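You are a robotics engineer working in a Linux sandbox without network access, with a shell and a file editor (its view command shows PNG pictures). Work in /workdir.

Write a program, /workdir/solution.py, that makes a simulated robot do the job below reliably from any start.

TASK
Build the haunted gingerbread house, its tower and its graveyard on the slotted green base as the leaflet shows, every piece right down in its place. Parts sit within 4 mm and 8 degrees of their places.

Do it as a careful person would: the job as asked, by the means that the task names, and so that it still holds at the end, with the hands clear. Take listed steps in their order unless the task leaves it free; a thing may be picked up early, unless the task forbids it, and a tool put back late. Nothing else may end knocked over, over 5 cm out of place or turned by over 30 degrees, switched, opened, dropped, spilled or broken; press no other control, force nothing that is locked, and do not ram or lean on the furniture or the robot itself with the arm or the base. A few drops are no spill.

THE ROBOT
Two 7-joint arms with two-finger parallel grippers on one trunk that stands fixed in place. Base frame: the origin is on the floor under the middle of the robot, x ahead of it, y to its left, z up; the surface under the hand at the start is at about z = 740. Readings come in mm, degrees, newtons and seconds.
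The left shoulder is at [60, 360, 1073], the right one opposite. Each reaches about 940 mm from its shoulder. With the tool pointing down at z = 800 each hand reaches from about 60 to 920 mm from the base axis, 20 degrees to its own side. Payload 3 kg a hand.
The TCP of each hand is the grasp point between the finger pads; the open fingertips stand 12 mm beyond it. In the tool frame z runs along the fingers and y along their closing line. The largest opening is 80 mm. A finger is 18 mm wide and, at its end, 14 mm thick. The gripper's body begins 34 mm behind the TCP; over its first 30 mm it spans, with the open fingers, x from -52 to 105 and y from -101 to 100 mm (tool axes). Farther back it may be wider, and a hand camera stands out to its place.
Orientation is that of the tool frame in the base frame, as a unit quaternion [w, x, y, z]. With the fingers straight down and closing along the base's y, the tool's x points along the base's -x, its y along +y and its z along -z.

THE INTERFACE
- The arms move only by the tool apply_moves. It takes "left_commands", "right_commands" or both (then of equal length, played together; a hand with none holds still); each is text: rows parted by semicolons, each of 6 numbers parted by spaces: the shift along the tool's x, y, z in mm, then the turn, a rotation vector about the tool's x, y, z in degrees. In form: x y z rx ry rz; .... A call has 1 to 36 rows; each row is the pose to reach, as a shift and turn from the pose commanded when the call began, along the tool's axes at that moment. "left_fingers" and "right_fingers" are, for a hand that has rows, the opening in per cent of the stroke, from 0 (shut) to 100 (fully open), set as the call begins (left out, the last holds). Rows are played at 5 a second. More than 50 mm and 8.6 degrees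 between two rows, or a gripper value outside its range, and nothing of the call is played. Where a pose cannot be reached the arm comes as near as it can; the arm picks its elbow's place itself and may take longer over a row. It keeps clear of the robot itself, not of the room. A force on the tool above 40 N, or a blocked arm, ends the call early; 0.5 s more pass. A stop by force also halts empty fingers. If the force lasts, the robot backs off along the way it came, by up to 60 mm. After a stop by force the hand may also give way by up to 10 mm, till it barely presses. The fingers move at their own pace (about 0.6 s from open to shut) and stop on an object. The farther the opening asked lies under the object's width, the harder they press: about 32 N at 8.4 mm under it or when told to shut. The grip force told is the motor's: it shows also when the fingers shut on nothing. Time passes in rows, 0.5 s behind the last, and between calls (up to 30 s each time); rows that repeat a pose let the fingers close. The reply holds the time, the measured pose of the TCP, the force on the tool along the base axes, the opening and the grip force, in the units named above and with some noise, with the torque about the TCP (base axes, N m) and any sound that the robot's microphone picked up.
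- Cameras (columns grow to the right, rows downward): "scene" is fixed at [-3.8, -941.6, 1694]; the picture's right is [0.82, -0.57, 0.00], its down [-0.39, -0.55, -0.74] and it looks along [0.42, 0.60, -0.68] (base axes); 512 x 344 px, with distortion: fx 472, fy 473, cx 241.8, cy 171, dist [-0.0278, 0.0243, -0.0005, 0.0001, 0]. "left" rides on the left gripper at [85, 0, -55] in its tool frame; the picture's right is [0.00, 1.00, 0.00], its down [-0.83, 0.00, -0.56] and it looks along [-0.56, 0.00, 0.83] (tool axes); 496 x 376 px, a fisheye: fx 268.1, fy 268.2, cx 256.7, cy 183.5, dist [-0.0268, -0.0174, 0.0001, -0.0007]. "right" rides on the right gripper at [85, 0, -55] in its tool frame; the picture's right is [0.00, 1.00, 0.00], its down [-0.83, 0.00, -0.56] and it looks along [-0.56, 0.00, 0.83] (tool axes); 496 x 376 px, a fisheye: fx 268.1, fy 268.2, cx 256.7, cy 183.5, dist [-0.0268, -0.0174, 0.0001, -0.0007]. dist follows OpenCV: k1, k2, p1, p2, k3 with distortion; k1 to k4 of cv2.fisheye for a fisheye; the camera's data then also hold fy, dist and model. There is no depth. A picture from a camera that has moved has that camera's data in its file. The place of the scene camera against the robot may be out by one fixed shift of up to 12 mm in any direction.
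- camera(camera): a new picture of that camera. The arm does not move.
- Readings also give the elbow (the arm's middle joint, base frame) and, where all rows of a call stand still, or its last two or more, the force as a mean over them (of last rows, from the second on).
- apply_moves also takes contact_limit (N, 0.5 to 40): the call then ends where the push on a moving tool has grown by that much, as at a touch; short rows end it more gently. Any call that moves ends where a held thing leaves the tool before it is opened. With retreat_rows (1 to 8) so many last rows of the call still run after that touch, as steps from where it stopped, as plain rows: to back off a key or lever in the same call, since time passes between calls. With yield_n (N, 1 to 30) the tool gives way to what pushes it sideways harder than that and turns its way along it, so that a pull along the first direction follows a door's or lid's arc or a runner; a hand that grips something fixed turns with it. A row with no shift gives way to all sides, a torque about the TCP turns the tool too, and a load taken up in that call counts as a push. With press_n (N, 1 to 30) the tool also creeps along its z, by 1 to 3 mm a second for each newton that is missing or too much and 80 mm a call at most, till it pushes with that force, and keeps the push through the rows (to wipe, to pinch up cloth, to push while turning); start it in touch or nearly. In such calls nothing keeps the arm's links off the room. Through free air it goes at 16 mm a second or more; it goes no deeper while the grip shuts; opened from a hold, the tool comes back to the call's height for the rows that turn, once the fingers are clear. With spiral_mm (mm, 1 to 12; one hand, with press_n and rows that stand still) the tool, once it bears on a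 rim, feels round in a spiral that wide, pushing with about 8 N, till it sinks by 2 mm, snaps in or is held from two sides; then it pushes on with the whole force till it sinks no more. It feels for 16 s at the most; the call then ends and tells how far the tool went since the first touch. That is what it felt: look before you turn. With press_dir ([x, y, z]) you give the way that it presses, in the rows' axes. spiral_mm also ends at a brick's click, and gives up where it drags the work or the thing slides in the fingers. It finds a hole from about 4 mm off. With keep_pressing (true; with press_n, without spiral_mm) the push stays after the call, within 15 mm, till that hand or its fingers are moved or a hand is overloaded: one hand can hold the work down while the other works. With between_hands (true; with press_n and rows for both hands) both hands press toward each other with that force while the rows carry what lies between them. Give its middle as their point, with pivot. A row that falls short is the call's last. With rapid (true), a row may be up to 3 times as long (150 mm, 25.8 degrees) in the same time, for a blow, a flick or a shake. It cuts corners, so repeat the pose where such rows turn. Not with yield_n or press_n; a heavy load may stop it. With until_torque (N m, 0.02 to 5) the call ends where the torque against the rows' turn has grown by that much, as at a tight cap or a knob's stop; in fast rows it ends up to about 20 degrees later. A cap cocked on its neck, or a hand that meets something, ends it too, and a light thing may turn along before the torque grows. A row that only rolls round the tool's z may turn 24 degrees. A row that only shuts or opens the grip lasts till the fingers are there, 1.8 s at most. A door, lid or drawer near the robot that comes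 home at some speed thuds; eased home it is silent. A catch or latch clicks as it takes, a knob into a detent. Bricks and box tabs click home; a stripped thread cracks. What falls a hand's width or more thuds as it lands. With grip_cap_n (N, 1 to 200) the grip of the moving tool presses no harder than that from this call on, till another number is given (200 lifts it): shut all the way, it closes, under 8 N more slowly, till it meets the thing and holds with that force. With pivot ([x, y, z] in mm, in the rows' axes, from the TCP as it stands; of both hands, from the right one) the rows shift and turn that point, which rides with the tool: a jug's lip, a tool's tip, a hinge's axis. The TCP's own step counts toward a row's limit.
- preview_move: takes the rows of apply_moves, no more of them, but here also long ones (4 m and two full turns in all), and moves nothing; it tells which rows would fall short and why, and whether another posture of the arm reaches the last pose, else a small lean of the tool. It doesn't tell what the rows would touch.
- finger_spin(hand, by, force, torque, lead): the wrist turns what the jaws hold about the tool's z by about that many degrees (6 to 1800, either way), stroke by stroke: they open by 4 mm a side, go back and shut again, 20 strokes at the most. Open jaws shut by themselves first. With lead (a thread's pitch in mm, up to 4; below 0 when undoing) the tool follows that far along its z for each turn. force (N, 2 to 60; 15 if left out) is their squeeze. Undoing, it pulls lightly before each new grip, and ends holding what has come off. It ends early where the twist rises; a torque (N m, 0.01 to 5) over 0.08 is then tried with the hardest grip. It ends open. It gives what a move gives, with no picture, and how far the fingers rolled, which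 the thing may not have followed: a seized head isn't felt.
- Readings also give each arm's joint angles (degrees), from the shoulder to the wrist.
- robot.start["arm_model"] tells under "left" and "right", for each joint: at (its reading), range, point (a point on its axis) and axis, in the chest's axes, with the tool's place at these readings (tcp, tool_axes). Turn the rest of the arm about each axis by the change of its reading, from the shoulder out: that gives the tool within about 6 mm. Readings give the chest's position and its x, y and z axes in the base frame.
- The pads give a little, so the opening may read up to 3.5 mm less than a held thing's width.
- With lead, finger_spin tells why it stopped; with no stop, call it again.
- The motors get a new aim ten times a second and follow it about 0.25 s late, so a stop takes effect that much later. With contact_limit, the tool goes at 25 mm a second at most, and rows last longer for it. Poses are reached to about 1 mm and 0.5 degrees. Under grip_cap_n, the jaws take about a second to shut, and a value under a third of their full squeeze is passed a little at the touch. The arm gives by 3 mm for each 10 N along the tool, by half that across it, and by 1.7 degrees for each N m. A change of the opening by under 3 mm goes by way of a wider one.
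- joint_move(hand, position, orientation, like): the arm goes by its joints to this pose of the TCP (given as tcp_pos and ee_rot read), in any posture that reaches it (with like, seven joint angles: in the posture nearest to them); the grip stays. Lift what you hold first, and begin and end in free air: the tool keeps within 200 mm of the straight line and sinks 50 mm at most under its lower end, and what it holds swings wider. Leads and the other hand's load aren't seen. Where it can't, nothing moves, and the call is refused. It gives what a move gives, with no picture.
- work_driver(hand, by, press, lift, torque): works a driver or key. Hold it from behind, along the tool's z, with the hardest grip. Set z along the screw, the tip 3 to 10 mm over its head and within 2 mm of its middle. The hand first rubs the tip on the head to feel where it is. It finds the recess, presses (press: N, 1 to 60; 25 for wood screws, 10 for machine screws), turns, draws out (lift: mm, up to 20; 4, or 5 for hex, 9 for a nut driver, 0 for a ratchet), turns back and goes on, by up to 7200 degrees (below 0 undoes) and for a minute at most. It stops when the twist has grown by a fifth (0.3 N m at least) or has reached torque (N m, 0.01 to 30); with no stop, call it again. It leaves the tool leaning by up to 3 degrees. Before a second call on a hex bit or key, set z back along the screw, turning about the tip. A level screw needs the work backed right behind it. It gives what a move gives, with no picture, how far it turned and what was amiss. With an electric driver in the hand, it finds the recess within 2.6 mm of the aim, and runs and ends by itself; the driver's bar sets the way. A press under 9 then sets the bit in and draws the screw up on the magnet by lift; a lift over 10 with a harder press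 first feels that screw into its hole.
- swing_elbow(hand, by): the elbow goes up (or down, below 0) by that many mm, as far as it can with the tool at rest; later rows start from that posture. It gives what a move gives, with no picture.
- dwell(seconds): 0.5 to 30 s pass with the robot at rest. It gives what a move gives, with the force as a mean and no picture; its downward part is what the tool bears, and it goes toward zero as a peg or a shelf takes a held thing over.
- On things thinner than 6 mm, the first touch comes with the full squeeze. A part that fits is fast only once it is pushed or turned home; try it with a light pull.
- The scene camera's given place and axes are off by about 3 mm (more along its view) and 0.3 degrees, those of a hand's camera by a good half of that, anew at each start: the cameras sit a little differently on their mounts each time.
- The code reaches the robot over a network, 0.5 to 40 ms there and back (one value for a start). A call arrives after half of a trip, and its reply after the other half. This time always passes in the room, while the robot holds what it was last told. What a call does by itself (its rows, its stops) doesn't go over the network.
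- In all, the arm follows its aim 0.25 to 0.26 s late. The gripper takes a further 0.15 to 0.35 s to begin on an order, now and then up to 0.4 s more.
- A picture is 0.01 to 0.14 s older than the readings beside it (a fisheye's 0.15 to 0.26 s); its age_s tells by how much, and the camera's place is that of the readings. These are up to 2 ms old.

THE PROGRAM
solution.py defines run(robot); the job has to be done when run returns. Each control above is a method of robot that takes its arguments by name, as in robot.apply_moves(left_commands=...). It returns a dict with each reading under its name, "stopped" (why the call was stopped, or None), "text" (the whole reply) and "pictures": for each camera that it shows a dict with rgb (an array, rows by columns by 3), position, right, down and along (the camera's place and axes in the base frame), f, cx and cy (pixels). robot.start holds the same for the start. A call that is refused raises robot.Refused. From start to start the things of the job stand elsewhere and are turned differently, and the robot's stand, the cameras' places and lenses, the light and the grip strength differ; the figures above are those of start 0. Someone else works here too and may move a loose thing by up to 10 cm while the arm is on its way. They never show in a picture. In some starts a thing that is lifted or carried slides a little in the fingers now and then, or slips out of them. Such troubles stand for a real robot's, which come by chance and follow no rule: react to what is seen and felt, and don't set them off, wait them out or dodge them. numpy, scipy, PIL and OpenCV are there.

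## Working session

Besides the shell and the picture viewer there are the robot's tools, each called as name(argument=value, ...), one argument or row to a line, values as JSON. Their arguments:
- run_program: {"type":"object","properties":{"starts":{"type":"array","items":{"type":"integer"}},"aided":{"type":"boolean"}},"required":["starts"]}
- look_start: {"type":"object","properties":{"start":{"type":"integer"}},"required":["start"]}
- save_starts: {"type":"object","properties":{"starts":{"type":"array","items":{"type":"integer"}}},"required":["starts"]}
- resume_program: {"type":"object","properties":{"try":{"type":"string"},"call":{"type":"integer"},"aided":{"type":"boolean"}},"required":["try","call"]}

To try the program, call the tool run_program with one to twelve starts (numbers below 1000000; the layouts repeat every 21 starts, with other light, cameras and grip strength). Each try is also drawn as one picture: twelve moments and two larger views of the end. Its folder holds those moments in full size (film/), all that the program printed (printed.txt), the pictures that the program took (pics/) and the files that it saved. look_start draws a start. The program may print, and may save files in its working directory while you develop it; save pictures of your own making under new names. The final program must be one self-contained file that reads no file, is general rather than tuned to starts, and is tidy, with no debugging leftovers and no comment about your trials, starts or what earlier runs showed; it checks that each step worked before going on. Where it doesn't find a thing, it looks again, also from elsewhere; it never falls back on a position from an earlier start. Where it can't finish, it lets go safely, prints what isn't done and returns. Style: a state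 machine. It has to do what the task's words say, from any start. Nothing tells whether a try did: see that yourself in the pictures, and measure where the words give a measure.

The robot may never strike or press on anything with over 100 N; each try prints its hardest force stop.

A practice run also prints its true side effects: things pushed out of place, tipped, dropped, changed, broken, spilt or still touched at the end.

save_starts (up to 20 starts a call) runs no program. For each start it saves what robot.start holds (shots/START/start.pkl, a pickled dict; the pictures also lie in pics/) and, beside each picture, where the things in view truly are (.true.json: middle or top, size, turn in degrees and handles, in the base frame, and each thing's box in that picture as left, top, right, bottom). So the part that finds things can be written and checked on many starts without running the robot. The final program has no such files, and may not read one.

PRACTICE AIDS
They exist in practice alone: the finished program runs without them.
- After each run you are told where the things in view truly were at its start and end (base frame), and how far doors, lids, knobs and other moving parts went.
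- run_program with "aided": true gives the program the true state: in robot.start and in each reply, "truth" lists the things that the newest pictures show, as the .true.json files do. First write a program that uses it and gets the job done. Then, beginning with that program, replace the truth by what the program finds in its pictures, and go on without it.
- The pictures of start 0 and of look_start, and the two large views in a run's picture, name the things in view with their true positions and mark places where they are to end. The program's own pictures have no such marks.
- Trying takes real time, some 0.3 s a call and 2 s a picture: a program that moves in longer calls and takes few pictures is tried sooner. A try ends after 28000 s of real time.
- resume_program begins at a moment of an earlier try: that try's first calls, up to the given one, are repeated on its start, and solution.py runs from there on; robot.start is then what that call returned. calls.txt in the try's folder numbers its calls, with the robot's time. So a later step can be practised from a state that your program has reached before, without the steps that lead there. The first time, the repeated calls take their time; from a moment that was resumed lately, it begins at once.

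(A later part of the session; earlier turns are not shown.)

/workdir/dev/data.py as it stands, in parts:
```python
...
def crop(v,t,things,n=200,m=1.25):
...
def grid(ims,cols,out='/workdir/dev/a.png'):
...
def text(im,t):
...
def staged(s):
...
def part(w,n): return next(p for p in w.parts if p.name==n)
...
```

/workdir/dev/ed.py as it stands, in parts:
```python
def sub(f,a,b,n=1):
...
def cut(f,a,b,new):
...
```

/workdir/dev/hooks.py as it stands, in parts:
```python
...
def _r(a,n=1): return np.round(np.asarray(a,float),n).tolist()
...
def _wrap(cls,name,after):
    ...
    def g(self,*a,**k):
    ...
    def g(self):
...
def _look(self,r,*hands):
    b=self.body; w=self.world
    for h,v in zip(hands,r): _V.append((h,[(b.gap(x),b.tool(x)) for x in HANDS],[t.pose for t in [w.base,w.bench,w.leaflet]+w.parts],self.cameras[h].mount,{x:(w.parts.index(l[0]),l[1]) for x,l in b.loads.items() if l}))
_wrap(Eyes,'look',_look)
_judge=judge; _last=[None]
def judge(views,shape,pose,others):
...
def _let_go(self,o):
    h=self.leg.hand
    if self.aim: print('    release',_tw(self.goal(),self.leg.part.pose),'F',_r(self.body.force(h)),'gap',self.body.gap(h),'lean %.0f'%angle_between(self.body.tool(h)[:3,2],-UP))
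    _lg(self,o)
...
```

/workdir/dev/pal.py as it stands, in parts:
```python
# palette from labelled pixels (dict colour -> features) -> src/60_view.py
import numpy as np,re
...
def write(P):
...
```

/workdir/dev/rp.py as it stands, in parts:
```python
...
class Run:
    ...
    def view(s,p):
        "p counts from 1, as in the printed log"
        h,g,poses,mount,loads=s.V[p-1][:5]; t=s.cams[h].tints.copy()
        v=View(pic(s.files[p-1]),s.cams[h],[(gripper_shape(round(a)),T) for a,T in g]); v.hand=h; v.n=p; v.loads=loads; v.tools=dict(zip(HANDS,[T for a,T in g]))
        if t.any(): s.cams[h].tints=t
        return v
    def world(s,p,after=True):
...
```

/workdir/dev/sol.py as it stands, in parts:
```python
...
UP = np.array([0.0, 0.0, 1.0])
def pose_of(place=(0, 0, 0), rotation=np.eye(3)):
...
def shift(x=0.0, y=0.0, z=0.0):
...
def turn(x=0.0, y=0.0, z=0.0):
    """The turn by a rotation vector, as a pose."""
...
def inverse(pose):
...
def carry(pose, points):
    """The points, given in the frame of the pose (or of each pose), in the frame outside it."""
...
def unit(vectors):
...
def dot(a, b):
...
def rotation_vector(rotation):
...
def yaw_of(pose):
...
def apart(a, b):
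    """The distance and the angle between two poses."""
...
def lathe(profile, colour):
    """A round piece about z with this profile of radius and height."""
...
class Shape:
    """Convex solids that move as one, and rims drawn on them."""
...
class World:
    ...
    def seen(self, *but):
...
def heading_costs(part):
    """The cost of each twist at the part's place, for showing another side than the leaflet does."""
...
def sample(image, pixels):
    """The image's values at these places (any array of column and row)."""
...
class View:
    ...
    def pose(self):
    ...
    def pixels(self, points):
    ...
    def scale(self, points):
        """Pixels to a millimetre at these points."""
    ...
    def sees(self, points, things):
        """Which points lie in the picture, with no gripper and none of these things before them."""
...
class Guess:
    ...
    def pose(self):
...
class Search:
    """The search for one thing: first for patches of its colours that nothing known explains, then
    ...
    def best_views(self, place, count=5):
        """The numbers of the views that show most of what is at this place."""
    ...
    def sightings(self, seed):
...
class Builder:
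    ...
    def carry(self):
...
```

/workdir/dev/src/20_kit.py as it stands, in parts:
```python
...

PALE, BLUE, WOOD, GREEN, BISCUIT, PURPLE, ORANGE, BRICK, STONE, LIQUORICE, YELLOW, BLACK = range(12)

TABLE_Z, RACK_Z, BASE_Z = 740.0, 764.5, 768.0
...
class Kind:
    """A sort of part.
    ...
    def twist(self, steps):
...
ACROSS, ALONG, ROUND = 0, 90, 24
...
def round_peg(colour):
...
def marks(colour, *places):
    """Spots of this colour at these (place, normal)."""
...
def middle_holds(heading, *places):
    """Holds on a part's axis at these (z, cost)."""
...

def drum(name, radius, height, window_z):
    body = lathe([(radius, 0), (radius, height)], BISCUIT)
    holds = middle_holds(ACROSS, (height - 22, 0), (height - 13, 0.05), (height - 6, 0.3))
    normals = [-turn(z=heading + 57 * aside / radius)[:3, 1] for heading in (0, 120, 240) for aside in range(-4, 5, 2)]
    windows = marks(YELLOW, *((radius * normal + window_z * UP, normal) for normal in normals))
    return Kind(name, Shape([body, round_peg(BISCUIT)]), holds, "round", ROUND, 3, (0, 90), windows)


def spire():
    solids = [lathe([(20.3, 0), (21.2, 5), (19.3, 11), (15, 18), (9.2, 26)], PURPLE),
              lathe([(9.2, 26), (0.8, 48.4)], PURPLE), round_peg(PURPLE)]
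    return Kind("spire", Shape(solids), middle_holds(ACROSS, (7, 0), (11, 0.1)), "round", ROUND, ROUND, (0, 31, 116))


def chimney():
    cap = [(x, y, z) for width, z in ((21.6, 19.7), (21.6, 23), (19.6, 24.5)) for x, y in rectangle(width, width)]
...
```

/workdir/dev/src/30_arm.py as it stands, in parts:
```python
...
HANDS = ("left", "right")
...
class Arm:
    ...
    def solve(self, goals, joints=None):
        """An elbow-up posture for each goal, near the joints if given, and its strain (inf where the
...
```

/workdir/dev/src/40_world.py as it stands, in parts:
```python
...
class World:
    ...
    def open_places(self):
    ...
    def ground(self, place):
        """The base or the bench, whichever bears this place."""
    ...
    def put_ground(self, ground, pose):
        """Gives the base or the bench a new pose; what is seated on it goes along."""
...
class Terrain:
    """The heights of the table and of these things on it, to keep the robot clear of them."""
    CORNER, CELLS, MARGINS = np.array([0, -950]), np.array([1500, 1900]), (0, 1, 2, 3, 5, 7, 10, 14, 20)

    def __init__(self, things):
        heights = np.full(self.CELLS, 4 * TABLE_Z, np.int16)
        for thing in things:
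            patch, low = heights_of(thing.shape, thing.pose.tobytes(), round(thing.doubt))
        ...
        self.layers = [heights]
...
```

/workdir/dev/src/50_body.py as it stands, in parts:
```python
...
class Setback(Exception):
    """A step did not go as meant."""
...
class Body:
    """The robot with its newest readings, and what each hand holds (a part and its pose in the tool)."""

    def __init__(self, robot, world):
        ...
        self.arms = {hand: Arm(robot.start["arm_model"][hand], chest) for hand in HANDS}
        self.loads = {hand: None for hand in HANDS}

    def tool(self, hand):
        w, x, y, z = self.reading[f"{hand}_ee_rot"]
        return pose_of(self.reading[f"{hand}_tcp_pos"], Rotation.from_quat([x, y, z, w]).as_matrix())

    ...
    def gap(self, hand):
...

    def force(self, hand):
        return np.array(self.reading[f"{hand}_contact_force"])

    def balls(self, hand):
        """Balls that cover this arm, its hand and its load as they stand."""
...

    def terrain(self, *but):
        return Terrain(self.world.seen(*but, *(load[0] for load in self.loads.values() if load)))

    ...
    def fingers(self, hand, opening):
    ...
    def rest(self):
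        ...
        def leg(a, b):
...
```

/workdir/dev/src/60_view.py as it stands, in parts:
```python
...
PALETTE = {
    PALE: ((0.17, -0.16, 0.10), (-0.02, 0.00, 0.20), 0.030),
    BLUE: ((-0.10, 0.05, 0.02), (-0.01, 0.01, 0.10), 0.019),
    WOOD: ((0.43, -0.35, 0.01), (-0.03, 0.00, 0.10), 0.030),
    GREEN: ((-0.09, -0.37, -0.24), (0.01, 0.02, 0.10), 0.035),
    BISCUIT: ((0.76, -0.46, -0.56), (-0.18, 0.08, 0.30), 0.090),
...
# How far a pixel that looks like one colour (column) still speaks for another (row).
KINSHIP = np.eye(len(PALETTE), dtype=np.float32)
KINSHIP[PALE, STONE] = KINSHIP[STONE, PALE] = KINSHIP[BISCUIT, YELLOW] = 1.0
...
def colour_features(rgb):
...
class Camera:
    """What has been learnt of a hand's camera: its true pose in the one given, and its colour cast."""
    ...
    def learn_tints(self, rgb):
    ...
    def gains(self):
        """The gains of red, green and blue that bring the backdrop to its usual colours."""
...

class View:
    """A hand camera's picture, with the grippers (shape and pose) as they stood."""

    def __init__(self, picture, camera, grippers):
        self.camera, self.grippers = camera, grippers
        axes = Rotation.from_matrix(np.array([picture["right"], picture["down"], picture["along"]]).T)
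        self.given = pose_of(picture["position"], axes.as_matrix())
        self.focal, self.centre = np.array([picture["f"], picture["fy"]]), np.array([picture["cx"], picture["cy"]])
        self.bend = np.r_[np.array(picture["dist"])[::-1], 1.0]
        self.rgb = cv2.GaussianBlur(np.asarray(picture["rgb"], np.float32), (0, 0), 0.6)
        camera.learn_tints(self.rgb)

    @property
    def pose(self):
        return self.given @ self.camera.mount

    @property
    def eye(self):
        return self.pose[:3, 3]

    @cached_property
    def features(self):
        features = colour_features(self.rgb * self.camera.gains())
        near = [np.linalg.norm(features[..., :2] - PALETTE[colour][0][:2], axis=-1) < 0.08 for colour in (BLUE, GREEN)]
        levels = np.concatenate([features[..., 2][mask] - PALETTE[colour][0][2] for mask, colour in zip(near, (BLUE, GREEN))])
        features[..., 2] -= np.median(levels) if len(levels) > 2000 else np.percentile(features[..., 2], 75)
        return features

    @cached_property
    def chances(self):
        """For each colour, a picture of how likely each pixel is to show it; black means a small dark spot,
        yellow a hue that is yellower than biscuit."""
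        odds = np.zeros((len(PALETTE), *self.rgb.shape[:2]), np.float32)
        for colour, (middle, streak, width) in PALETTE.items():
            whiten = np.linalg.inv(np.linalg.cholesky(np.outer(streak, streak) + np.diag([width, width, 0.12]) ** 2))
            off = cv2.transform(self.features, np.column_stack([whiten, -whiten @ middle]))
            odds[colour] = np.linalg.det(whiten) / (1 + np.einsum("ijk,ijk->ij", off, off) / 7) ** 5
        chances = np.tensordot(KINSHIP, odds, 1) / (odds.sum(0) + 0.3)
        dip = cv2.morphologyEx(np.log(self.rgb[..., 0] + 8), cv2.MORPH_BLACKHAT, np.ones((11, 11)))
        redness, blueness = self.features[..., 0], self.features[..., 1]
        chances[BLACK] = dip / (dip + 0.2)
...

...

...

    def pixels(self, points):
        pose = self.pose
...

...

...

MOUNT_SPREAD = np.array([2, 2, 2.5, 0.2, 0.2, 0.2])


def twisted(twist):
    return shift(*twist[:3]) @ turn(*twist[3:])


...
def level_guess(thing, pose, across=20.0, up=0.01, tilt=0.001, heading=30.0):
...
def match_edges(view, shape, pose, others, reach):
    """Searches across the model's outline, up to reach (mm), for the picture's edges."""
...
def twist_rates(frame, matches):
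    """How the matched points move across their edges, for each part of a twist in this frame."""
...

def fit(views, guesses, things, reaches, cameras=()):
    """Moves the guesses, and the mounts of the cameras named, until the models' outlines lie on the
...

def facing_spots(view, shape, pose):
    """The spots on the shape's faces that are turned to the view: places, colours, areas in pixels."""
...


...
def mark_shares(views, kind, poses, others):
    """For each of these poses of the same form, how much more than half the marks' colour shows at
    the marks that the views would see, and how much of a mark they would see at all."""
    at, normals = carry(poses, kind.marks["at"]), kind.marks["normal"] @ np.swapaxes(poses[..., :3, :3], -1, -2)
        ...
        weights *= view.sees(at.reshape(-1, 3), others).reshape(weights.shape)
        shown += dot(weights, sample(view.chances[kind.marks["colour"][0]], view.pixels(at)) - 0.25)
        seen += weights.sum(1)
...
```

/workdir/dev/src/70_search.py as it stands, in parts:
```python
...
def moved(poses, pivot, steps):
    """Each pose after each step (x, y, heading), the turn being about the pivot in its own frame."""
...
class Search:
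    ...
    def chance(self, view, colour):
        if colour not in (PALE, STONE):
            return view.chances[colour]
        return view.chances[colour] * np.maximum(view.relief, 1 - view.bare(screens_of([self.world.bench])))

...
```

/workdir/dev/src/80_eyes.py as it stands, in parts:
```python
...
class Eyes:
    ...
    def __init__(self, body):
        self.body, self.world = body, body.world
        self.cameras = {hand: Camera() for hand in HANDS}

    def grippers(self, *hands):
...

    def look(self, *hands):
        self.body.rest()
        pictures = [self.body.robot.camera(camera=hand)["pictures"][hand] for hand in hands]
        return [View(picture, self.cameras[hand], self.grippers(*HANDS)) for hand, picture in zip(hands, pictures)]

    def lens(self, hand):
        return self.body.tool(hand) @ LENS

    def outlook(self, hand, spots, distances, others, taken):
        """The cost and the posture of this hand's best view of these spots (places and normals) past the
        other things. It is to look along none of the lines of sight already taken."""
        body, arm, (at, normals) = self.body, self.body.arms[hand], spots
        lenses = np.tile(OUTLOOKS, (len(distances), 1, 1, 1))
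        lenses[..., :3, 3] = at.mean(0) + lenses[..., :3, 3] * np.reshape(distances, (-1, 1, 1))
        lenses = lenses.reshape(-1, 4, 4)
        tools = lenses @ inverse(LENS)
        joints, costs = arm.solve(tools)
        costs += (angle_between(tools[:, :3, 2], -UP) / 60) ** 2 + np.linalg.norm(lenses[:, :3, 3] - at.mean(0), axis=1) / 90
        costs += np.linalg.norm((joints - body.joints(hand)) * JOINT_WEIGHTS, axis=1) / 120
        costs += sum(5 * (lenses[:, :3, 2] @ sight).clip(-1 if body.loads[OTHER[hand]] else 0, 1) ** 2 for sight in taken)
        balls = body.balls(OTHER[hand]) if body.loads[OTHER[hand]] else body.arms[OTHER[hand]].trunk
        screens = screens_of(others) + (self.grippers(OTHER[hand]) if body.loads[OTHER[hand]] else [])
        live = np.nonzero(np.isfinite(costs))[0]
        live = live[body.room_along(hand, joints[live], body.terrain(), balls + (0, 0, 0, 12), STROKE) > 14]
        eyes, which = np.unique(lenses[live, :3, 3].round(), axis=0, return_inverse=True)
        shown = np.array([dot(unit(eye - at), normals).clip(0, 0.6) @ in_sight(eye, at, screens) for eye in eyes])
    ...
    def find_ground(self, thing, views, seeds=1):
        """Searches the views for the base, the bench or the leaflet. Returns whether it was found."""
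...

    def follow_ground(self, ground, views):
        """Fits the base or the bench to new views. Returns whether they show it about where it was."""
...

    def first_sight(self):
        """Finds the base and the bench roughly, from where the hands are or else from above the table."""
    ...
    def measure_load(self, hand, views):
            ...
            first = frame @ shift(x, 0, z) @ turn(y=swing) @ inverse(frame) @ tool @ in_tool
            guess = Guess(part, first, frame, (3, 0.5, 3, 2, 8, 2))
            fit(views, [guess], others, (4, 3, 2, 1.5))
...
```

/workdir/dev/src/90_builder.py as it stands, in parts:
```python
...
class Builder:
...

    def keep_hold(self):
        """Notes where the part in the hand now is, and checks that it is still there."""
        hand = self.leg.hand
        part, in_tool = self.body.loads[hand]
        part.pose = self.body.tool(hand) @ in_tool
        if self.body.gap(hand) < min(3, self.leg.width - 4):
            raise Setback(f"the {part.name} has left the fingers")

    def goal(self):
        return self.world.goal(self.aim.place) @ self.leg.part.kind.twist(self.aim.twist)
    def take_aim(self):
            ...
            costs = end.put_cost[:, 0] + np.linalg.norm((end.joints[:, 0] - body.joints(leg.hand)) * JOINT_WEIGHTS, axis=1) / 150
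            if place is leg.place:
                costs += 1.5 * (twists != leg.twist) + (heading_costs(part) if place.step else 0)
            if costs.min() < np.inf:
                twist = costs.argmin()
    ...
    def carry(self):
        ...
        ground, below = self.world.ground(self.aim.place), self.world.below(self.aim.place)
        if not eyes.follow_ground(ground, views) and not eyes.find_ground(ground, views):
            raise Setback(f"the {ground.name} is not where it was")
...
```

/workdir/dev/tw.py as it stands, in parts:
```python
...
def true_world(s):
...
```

View /workdir/dev/a.png

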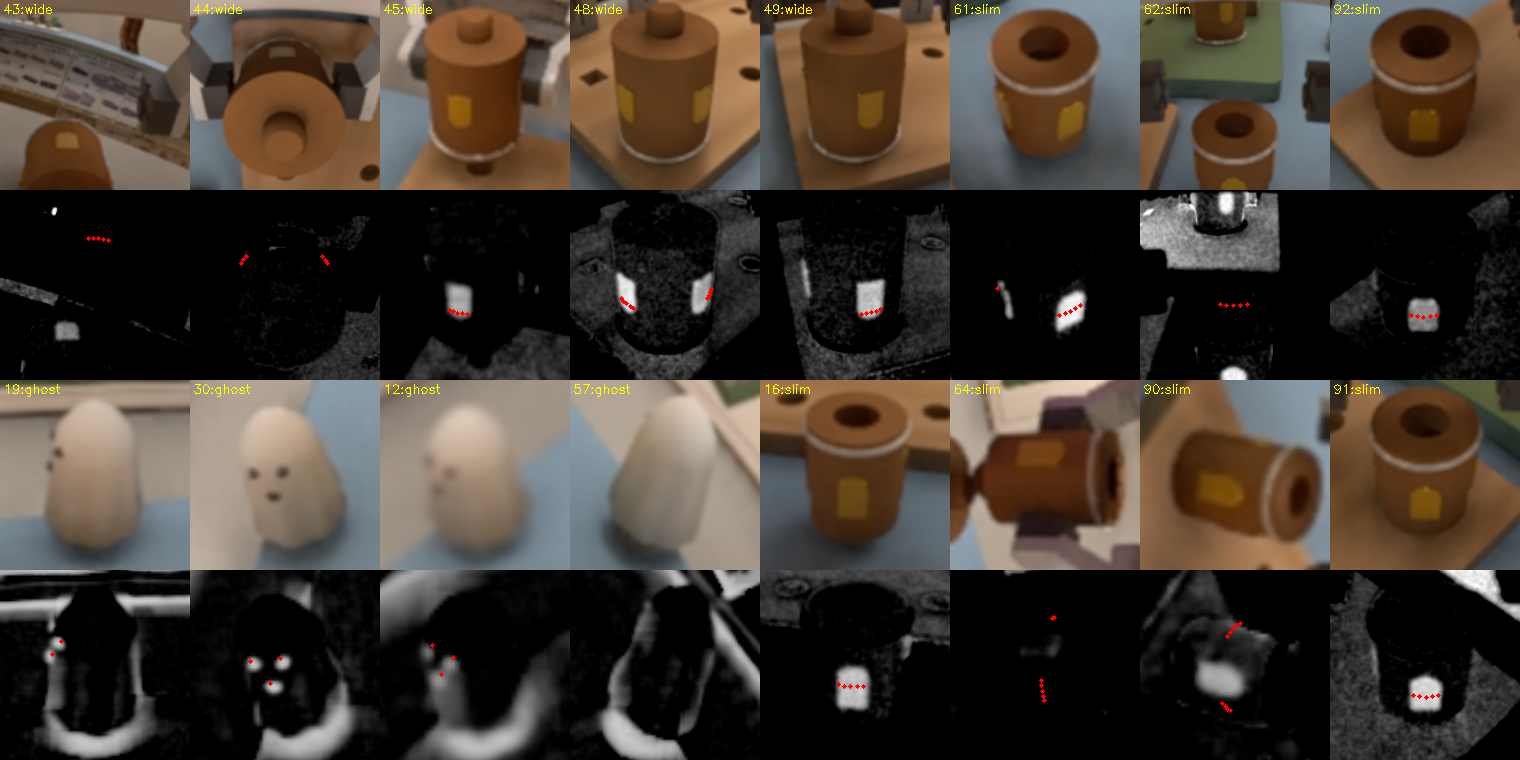

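```bash
cd /workdir/dev; export OMP_NUM_THREADS=1 OPENBLAS_NUM_THREADS=1; cat > unroll.py <<'E'
from rp import *
def unroll(V,t,pose,r,h,others):
    a=np.radians(np.arange(0,360,1.)); z=np.arange(h,0,-.4)
    n=np.stack([np.sin(a),-np.cos(a),0*a],1); P=carry(pose,(r*n[None]+z[:,None,None]*UP).reshape(-1,3)); N=np.tile(n@pose[:3,:3].T,(len(z),1))
    S=np.zeros((len(P),3)); W=np.zeros(len(P))+1e-9
    for v in V:
        w=(dot(unit(v.eye-P),N).clip(0,1)*v.scale(P))**4*v.sees(P,others)*(dot(unit(v.eye-P),N)>.15)
        S+=w[:,None]*sample(v.rgb,v.pixels(P)); W+=w
    return (255*(S/W[:,None]/255)**.7).reshape(len(z),-1,3).astype(np.uint8)
ims=[]
for s in (44,46,47,49,52,53):
    V,w=staged(s); tw=true_world(s%21)
    for n,r,h in (('wide drum',20,52),('slim drum',16,40)):
        t=part(w,n); T=part(tw,n)
        if T.pose[2,2]>.9:
            im=unroll(V,t,shift(*t.pose[:3,3])@turn(z=yaw_of(T.pose)),r,h,w.seen(t)); ims.append(text(np.pad(im,((0,135-len(im)),(0,6),(0,0))),f'{s} {n}'))
grid(ims,4)
R=Run(64); V=[R.view(p) for p in range(3,16)]; w=R.world(20); t=part(w,'wide drum'); S=Search(V,w,t)
F=sorted(S.sightings(t.middle),key=lambda f:-f.worth)
for f in F: print(f.pose[:3,2].round(2),carry(f.pose,t.shape.middle).round(),'w%.2f e%.2f fill%.2f ar%.2f mk%.2f'%(f.worth,f.verdict.edges,f.fill,f.verdict.around,f.marked))
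grid([text(crop(V[k],t,w.seen(),240,1.4),str(V[k].n)) for k in S.best_views(t.middle)],5,'/workdir/dev/b.png')
a,b=cv2.imread('a.png'),cv2.imread('b.png'); cv2.imwrite('a.png',np.vstack([a,np.pad(b,((0,0),(0,a.shape[1]-b.shape[1]),(0,0)))]))
E
python unroll.py
```

```text
[-0.22  0.98 -0.04] [ 539. -375.  761.] w0.85 e0.39 fill0.61 ar0.02 mk0.57
[ 0.22 -0.97  0.04] [ 536. -365.  761.] w0.80 e0.39 fill0.60 ar0.01 mk0.47
[0.06 0.99 0.08] [ 538. -378.  762.] w0.36 e0.23 fill0.44 ar0.05 mk-0.00
[-0.  0.  1.] [ 539. -369.  771.] w0.19 e0.22 fill0.37 ar0.13 mk-0.23
```

View /workdir/dev/a.png

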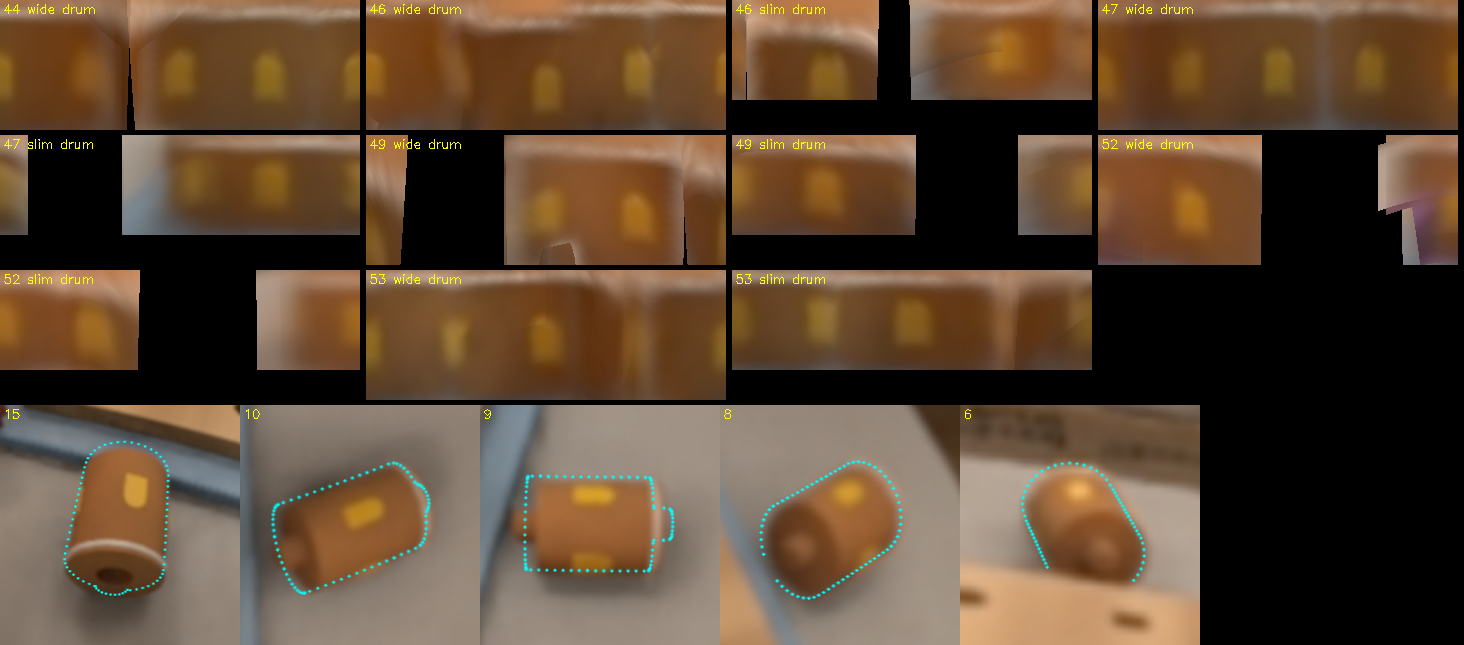

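```bash
cd /workdir/dev; export OMP_NUM_THREADS=1 OPENBLAS_NUM_THREADS=1
python - <<'E'
from ed import *
sub('20_kit.py','LIQUORICE, YELLOW, BLACK = range(12)','LIQUORICE, YELLOW, BLACK, ICING = range(13)')
cut('20_kit.py','def drum(','def spire','''def drum(name, radius, height, window_z):
    body = lathe([(radius, 0), (radius, height)], BISCUIT)
    holds = middle_holds(ACROSS, (height - 22, 0), (height - 13, 0.05), (height - 6, 0.3))

    def around(headings, *heights):
        normals = [turn(z=heading)[:3, 0] for heading in headings]
        return [(radius * normal + z * UP, normal) for normal in normals for z in heights]

    across = [heading + 57 * aside / radius for heading in range(0, 360, 90) for aside in range(-4, 5, 2)]
    windows, ring = around(across, window_z - 5, window_z + 4), around(range(0, 360, 9), height - 1.3)
    looks = np.concatenate([marks(YELLOW, *windows), marks(ICING, *ring)])
    return Kind(name, Shape([body, round_peg(BISCUIT)]), holds, "round", ROUND, 4, (0, 90, 180), looks)


''')
cut('60_view.py','class View:','    def pixels(self','''class View:
    """A hand camera's picture, with the grippers (shape and pose) as they stood. Its drift is the twist
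    by which the arm's true place differs from the one that was read."""

    def __init__(self, picture, camera, grippers):
        self.camera, self.grippers, self.drift = camera, grippers, np.eye(4)
        axes = Rotation.from_matrix(np.array([picture["right"], picture["down"], picture["along"]]).T)
        self.given = pose_of(picture["position"], axes.as_matrix())
        self.focal, self.centre = np.array([picture["f"], picture["fy"]]), np.array([picture["cx"], picture["cy"]])
        self.bend = np.r_[np.array(picture["dist"])[::-1], 1.0]
        self.rgb = cv2.GaussianBlur(np.asarray(picture["rgb"], np.float32), (0, 0), 0.6)
        camera.learn_tints(self.rgb)

    @property
    def pose(self):
        return self.given @ self.drift @ self.camera.mount

    @property
    def eye(self):
        return self.pose[:3, 3]

    def features(self):
        features = colour_features(self.rgb * self.camera.gains())
        near = [np.linalg.norm(features[..., :2] - PALETTE[colour][0][:2], axis=-1) < 0.08 for colour in (BLUE, GREEN)]
        levels = np.concatenate([features[..., 2][mask] - PALETTE[colour][0][2] for mask, colour in zip(near, (BLUE, GREEN))])
        features[..., 2] -= np.median(levels) if len(levels) > 2000 else np.percentile(features[..., 2], 75)
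        return features

    @cached_property
    def percentages(self):
        """For each colour, a picture of how likely each pixel is to show it. Black means a small dark spot,
        icing a thin bright line, and yellow a hue that is yellower than biscuit."""
        features, odds = self.features(), np.zeros((len(PALETTE), *self.rgb.shape[:2]), np.float32)
        for colour, (middle, streak, width) in PALETTE.items():
            whiten = np.linalg.inv(np.linalg.cholesky(np.outer(streak, streak) + np.diag([width, width, 0.12]) ** 2))
            off = cv2.transform(features, np.column_stack([whiten, -whiten @ middle]))
            odds[colour] = np.linalg.det(whiten) / (1 + np.einsum("ijk,ijk->ij", off, off) / 7) ** 5
        chances = np.tensordot(KINSHIP, odds, 1) / (odds.sum(0) + 0.3)
        dip = cv2.morphologyEx(np.log(self.rgb[..., 0] + 8), cv2.MORPH_BLACKHAT, np.ones((11, 11)))
        ridge = cv2.dilate(cv2.morphologyEx(np.log(self.rgb[..., 2] + 8), cv2.MORPH_TOPHAT, np.ones((9, 9))), np.ones((3, 3)))
        redness, blueness = features[..., 0], features[..., 1]
        chances[BLACK], chances[ICING] = dip / (dip + 0.2), np.clip(ridge / 0.5 - 0.2, 0, 1)
        chances[YELLOW] = np.clip((-blueness / np.maximum(redness - blueness, 0.9) - 0.4) / 0.2, 0, 1)
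        return np.rint(100 * chances).astype(np.uint8)

    def chances(self, colour):
        return self.percentages[colour] * np.float32(0.01)

    @cached_property
    def relief(self):
        """How much each pixel's brightness stands out from that of the pale ones around it, from 0 to 1."""
        level = np.clip(100 * self.features()[..., 2] + 170, 0, 255)
        size = round(55 * self.focal[0] / np.clip(self.eye[2] - TABLE_Z, 110, 400)) | 1
        neutral = 255 * (np.indices(level.shape).sum(0) % 2)
        excess = level - cv2.medianBlur(np.where(self.chances(PALE) > 0.6, level, neutral).astype(np.uint8), size) - 0.5
        return cv2.morphologyEx(np.clip(np.maximum(excess, -0.5 * excess) / 7 - 0.4, 0, 1), cv2.MORPH_CLOSE, np.ones((5, 5)))

    def chance(self, colours, pixels):
        """How likely each place in the picture (the first axis goes with the colours) shows its colour."""
        found = np.zeros(pixels.shape[:-1], np.float32)
        for colour in np.unique(colours):
            found[colours == colour] = 0.01 * sample(self.percentages[colour], pixels[colours == colour])
        return found

''')
sub('60_view.py','KINSHIP = np.eye(len(PALETTE), dtype=np.float32)','KINSHIP = np.eye(len(PALETTE) + 1, len(PALETTE), dtype=np.float32)')
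sub('60_view.py','''MOUNT_SPREAD = np.array([2, 2, 2.5, 0.2, 0.2, 0.2])


def twisted(twist):
    return shift(*twist[:3]) @ turn(*twist[3:])
''','''MOUNT_SPREAD, DRIFT_SPREAD = (2, 2, 2.5, 0.2, 0.2, 0.2), (1.2, 1.2, 1.2, 0.15, 0.15, 0.15)


def twisted(twist):
    return shift(*twist[:3]) @ turn(*twist[3:])


def twist_of(pose):
    return np.r_[pose[:3, 3], rotation_vector(pose[:3, :3])]
''')
cut('60_view.py','def fit(views','def facing_spots','''def fit(views, guesses, things, reaches, drifting=False, cameras=()):
    """Moves the guesses until the models' outlines lie on the pictures' edges, and with them the views'
    drifts, if asked, and the mounts of the cameras named. The things may hide the outlines."""
    drifters = list(views) if drifting else []
    unknowns = [*guesses, *drifters, *cameras]
    spreads = [guess.spread for guess in guesses] + [DRIFT_SPREAD] * len(drifters) + [MOUNT_SPREAD] * len(cameras)
    prior = np.concatenate(spreads) ** -2.0
    for reach in reaches:
        rates, offsets, weights, limits = [], [], [], []
        for view, guess in product(views, guesses):
            found = match_edges(view, guess.thing.shape, guess.pose, [t for t in things if t is not guess.thing], reach)
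            own, seeing = twist_rates(guess.frame @ shift(*guess.twist[:3]), found), -twist_rates(view.pose, found)
            rates.append(np.hstack([own * (unknown is guess) + seeing * (unknown is view or unknown is view.camera)
                                    for unknown in unknowns]))
            scale = view.scale(found.at)
            offsets.append(found.offset)
            weights.append(found.clarity ** 2 * found.length / 6 / (0.3 ** 2 + (0.25 * scale) ** 2))
            limits.append(np.maximum(0.5, 0.3 * reach * scale))
        rates, offsets, weights, limits = map(np.concatenate, (rates, offsets, weights, limits))
        twists = np.concatenate([guess.twist for guess in guesses] + [twist_of(view.drift) for view in drifters]
                                + [twist_of(camera.mount) for camera in cameras])
        step = np.zeros(len(prior))
        for slack in (3, 1.7, 1, 1):
            trust = weights / (1 + ((offsets - rates @ step) / (slack * limits)) ** 2) ** 2
            stiffness = rates.T @ (rates * trust[:, None]) + np.diag(prior)
            step = np.linalg.solve(stiffness, rates.T @ (trust * offsets) - prior * twists)
        twists = iter((twists + step).reshape(-1, 6))
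        for guess in guesses:
            guess.twist = next(twists)
        for view in drifters:
            view.drift = twisted(next(twists))
        for camera in cameras:
            camera.mount = twisted(next(twists))


''')
sub('60_view.py','''sample(view.chances[kind.marks["colour"][0]], view.pixels(at)) - 0.25)''','''view.chance(kind.marks["colour"], view.pixels(at).swapaxes(0, 1)).T - 0.25)''')
sub('60_view.py','how much more than half the marks\' colour shows at\n    the marks that the views would see, and how much of a mark they would see at all.','how well their colours show at the marks that the\n    views would see, and how much of the marks they would see at all.')
sub('70_search.py','''            return view.chances[colour]
        return view.chances[colour] *''','''            return view.chances(colour)
        return view.chances(colour) *''')
sub('40_world.py','np.array([0, -950]), np.array([1500, 1900])','np.array([200, -850]), np.array([1050, 1600])')
sub('50_body.py','''    """The robot with its newest readings, and what each hand holds (a part and its pose in the tool)."""''','''    """The robot with its newest readings, what each hand holds (a part and its pose in the tool), and
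    each hand's drift: the move from where it reads as being to where its camera last showed it to be."""''')
sub('50_body.py','''        self.loads = {hand: None for hand in HANDS}
''','''        self.loads, self.drifts = {hand: None for hand in HANDS}, {hand: np.eye(4) for hand in HANDS}
''')
sub('50_body.py','return pose_of(self.reading[f"{hand}_tcp_pos"]','return self.drifts[hand] @ pose_of(self.reading[f"{hand}_tcp_pos"]')
sub('50_body.py','''    def force(self, hand):
        return np.array(self.reading[f"{hand}_contact_force"])

''','')
cut('80_eyes.py','    def look(self','    def lens','''    def look(self, *hands):
        """New views, one from each of these hands, brought into line with the base and the bench."""
        body = self.body
        body.rest()
        pictures = [body.robot.camera(camera=hand)["pictures"][hand] for hand in hands]
        body.drifts.update({hand: np.eye(4) for hand in hands})
        views = [View(picture, self.cameras[hand], self.grippers(*HANDS)) for hand, picture in zip(hands, pictures)]
        if self.calibrated:
            self.align(views, [self.world.base, self.world.bench], (4.5, 3, 2, 1.5))
        return views

    def align(self, views, grounds, reaches, across=0.6, heading=0.15):
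        """Fits new views and these grounds to each other, and notes the drifts of the hands that took them."""
        guesses = [level_guess(ground, ground.pose, across, heading=heading) for ground in grounds]
        fit(views, guesses, self.world.seen(), reaches, drifting=True)
        for guess in guesses:
            self.world.put_ground(guess.thing, guess.pose)
        for hand, view in product(HANDS, views):
            if view.camera is self.cameras[hand]:
                self.body.drifts[hand] = view.given @ view.drift @ inverse(view.given)
        for view in views:
            view.grippers = self.grippers(*HANDS)
        self.body.place_loads()

''')
sub('80_eyes.py','''        self.cameras = {hand: Camera() for hand in HANDS}
''','''        self.cameras, self.calibrated = {hand: Camera() for hand in HANDS}, False
''')
cut('80_eyes.py','    def follow_ground','    def first_sight','''    def shows(self, ground, views):
        verdict = judge(views, ground.shape, ground.pose, self.world.seen(ground))
        return verdict.edges > 0.55 or verdict.seen < 150

    def follow_ground(self, ground, views):
        """Fits new views to the base or the bench alone, searching for it if it has moved. Returns whether they show it."""
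        self.align(views, [ground], (2, 1.5))
        if not self.shows(ground, views):
            self.align(views, [ground], (12, 8, 5, 3, 1.5), 10, 4)
        if not self.shows(ground, views) and self.find_ground(ground, views):
            self.align(views, [ground], (4.5, 3, 2, 1.5), 3, 1)
        return self.shows(ground, views)

    def calibrate(self, views):
        """Fits the base, the bench, the cameras' mounts and the views' drifts together."""
        world = self.world
        guesses = [level_guess(ground, ground.pose) for ground in (world.base, world.bench)]
        fit(views, guesses, world.seen(), (6, 4, 3, 2, 1.5), True, list(self.cameras.values()))
        for guess in guesses:
            world.put_ground(guess.thing, guess.pose)
        self.calibrated = True

''')
sub('50_body.py','''    def terrain(self, *but):''','''    def place_loads(self):
        """Notes in the world where the parts in the hands now are."""
        for hand, load in self.loads.items():
            if load:
                load[0].pose = self.tool(hand) @ load[1]

    def terrain(self, *but):''')
sub('80_eyes.py','''        body.drifts.update({hand: np.eye(4) for hand in hands})
''','''        body.drifts.update({hand: np.eye(4) for hand in hands})
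        body.place_loads()
''')
sub('80_eyes.py','(3, 0.5, 3, 2, 8, 2)','(3, 1.5, 3, 1.5, 8, 1.5)')
cut('90_builder.py','    def keep_hold','    def goal','''    def keep_hold(self):
        """Checks that the part is still in the fingers."""
        self.body.place_loads()
        if self.body.gap(self.leg.hand) < min(3, self.leg.width - 4):
            raise Setback(f"the {self.leg.part.name} has left the fingers")

''')
sub('90_builder.py','''            if place is leg.place:
                costs += 1.5 * (twists != leg.twist) + (heading_costs(part) if place.step else 0)
''','''            if place is leg.place and place is self.world.open_places()[0]:
                costs += heading_costs(part)
            if self.aim and self.aim.place is place:
                costs += 2 * np.array([apart(tool, body.tool(leg.hand))[1] > 9 for tool in end.tools[:, 0]])
            elif place is leg.place:
                costs += 1.5 * (twists != leg.twist)
''')
sub('90_builder.py','if not eyes.follow_ground(ground, views) and not eyes.find_ground(ground, views):','if not eyes.follow_ground(ground, views):')
s=open('hooks.py').read()
s=s.replace("_r(self.body.force(h))","self.body.reading[h+'_contact_force']").replace("for x,l in b.loads.items() if l}))","for x,l in b.loads.items() if l},v.drift))")
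s=s.replace("_wrap(Eyes,'look',_look)","_wrap(Eyes,'look',_look)\n_wrap(Eyes,'follow_ground',lambda s,r,g,V:print('    drift',[_r(twist_of(v.drift)) for v in V]))")
open('hooks.py','w').write(s)
s=open('rp.py').read()
s=s.replace("        if t.any()","        if len(s.V[p-1])>5: v.drift=s.V[p-1][5]\n        if t.any()")
open('rp.py','w').write(s)
E
python build.py; cat > t1.py <<'E'
from rp import *
R=Run(64); V=[R.view(p) for p in range(3,20)]; w=R.world(20); cams=list(R.cams.values())
for c in cams: c.mount=np.eye(4)
t0=time.time(); G=[level_guess(t,t.pose) for t in (w.base,w.bench)]; fit(V[:10],G,w.seen(),(6,4,3,2,1.5),True,cams); w.base.pose,w.bench.pose=G[0].pose,G[1].pose
print(time.time()-t0,[twist_of(c.mount).round(2) for c in cams],[twist_of(g.pose).round(1) for g in G])
for v in V[10:]: fit([v],[level_guess(t,t.pose,.6,heading=.15) for t in (w.base,w.bench)],w.seen(),(4.5,3,2,1.5),True)
for v in V: print(v.n,v.hand,(v.given[:3,:3]@v.drift[:3,3]).round(1),(v.given[:3,:3]@twist_of(v.drift)[3:]).round(2),['%.2f'%judge([v],t.shape,t.pose,w.seen(t)).edges for t in (w.base,w.bench)])
ims=[]
for n in ('wide drum','slim drum','roof','pumpkin','spire','ghost'):
  t=part(w,n); S=Search(V,w,t); F=sorted(S.sightings(t.middle),key=lambda f:-f.worth)
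  for f in F[:3]: print(n,f.pose[:3,2].round(2),carry(f.pose,t.shape.middle).round(1),'w%.2f e%.2f fill%.2f ar%.2f mk%.2f'%(f.worth,f.verdict.edges,f.fill,f.verdict.around,f.marked))
  t.pose=F[0].pose
  if n in('wide drum','roof'): ims+=[text(crop(V[k],t,w.seen(),260,1.2),str(V[k].n)) for k in S.best_views(t.middle)]
grid(ims,5)
E
python t1.py
```

```text
1.0052886009216309 [array([ 0.22, -0.12, -1.18,  0.03,  0.07, -0.05]), array([ 0.57, -0.4 , -2.75,  0.06,  0.12, -0.01])] [array([579.6,  57.5, 768. ,   0. ,  -0. , -90. ]), array([579.5,  57.4, 764.5,   0. ,   0. , -89.9])]
3 left [-0.1  0.1 -0.1] [-0.02 -0.02 -0.02] ['0.92', '0.96']
4 left [0.2 0.6 0.1] [-0.01  0.   -0.03] ['0.95', '0.96']
5 left [-0.2 -0.3  0.2] [ 0.05 -0.01  0.02] ['0.92', '0.93']
6 left [0.5 0.4 0.4] [0.01 0.16 0.05] ['0.93', '0.86']
7 left [ 0.8 -0.4 -0.5] [0.09 0.13 0.03] ['0.89', '0.95']
8 right [-0.8  0.2  0.4] [-0.05 -0.02 -0.03] ['0.86', '0.96']
9 right [-0.3 -0.2 -0. ] [ 0.04 -0.01  0.  ] ['0.87', '0.92']
10 right [ 0.4 -0.  -0.1] [-0.01  0.1   0.01] ['0.87', '0.96']
11 right [-0.6  0.1 -0.3] [0.14 0.2  0.02] ['0.89', '0.93']
12 right [-0.1 -0.4  0.5] [-0.03  0.17  0.05] ['0.90', '0.94']
13 right [-1.8 -0.  -0.6] [0.06 0.12 0.12] ['0.53', '0.77']
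14 right [-0.7  0.1 -1.4] [ 0.16 -0.11  0.03] ['0.58', '0.91']
15 right [-0.9 -0.2  0.5] [-0.01  0.    0.05] ['0.64', '0.56']
16 right [-1.3 -0.9  0.9] [ 0.12 -0.02  0.03] ['0.70', '0.63']
17 right [-0.7 -0.5  0.5] [-0.05  0.17  0.02] ['0.00', '0.72']
18 right [-1.1 -0.6 -0.1] [-0.1  -0.02  0.01] ['0.98', '0.93']
19 right [-0.2  0.1 -0.4] [-0.05 -0.   -0.03] ['0.87', '0.95']
wide drum [ 0.23 -0.97 -0.  ] [ 536.3 -368.7  760.1] w1.07 e0.68 fill0.63 ar0.01 mk0.40
wide drum [-0.24  0.97 -0.03] [ 537.7 -375.6  761. ] w0.64 e0.40 fill0.65 ar0.04 mk0.05
wide drum [-0.16 -0.13 -0.98] [ 537.8 -372.4  774.2] w0.19 e0.15 fill0.48 ar0.20 mk-0.13
slim drum [-0.  0.  1.] [ 649.6 -165.5  776.8] w1.14 e0.71 fill0.60 ar0.02 mk0.54
slim drum [ 0.01 -0.   -1.  ] [ 649.6 -165.5  785.5] w0.96 e0.77 fill0.60 ar0.02 mk0.03
slim drum [-0.99  0.01 -0.1 ] [ 659.6 -165.5  771.4] w0.23 e0.25 fill0.29 ar0.13 mk-0.13
roof [-0.01 -0.02  1.  ] [ 715.  -279.9  788.5] w0.74 e0.42 fill0.84 ar0.01 mk0.00
roof [ 0.08 -0.04  1.  ] [ 709.1 -279.1  786.3] w0.28 e0.17 fill0.61 ar0.29 mk0.00
pumpkin [-0. -0.  1.] [ 722.7 -162.5  770.2] w1.10 e0.69 fill0.57 ar0.00 mk0.53
pumpkin [-0.32 -0.42 -0.85] [ 723.2 -161.7  773.4] w0.77 e0.62 fill0.51 ar0.00 mk0.00
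pumpkin [-0.43  0.25 -0.87] [ 723.4 -163.   773.3] w0.75 e0.60 fill0.49 ar0.00 mk0.00
spire [-0.  0.  1.] [ 418.3 -132.6  781. ] w0.99 e0.72 fill0.86 ar0.00 mk0.00
spire [-0.25  0.26  0.93] [ 414.8 -129.2  781.1] w0.78 e0.51 fill0.85 ar0.04 mk0.00
spire [0.4  0.   0.92] [ 424.2 -132.7  780.9] w0.74 e0.48 fill0.85 ar0.05 mk0.00
ghost [-0.  0.  1.] [728.6  17.6 776.2] w0.95 e0.66 fill0.73 ar0.00 mk0.17
ghost [ 1.    0.   -0.08] [738.4  17.6 765.6] w0.58 e0.39 fill0.62 ar0.00 mk0.00
ghost [-0.96  0.23 -0.14] [738.9  15.8 764.6] w0.44 e0.22 fill0.55 ar0.00 mk0.08
```

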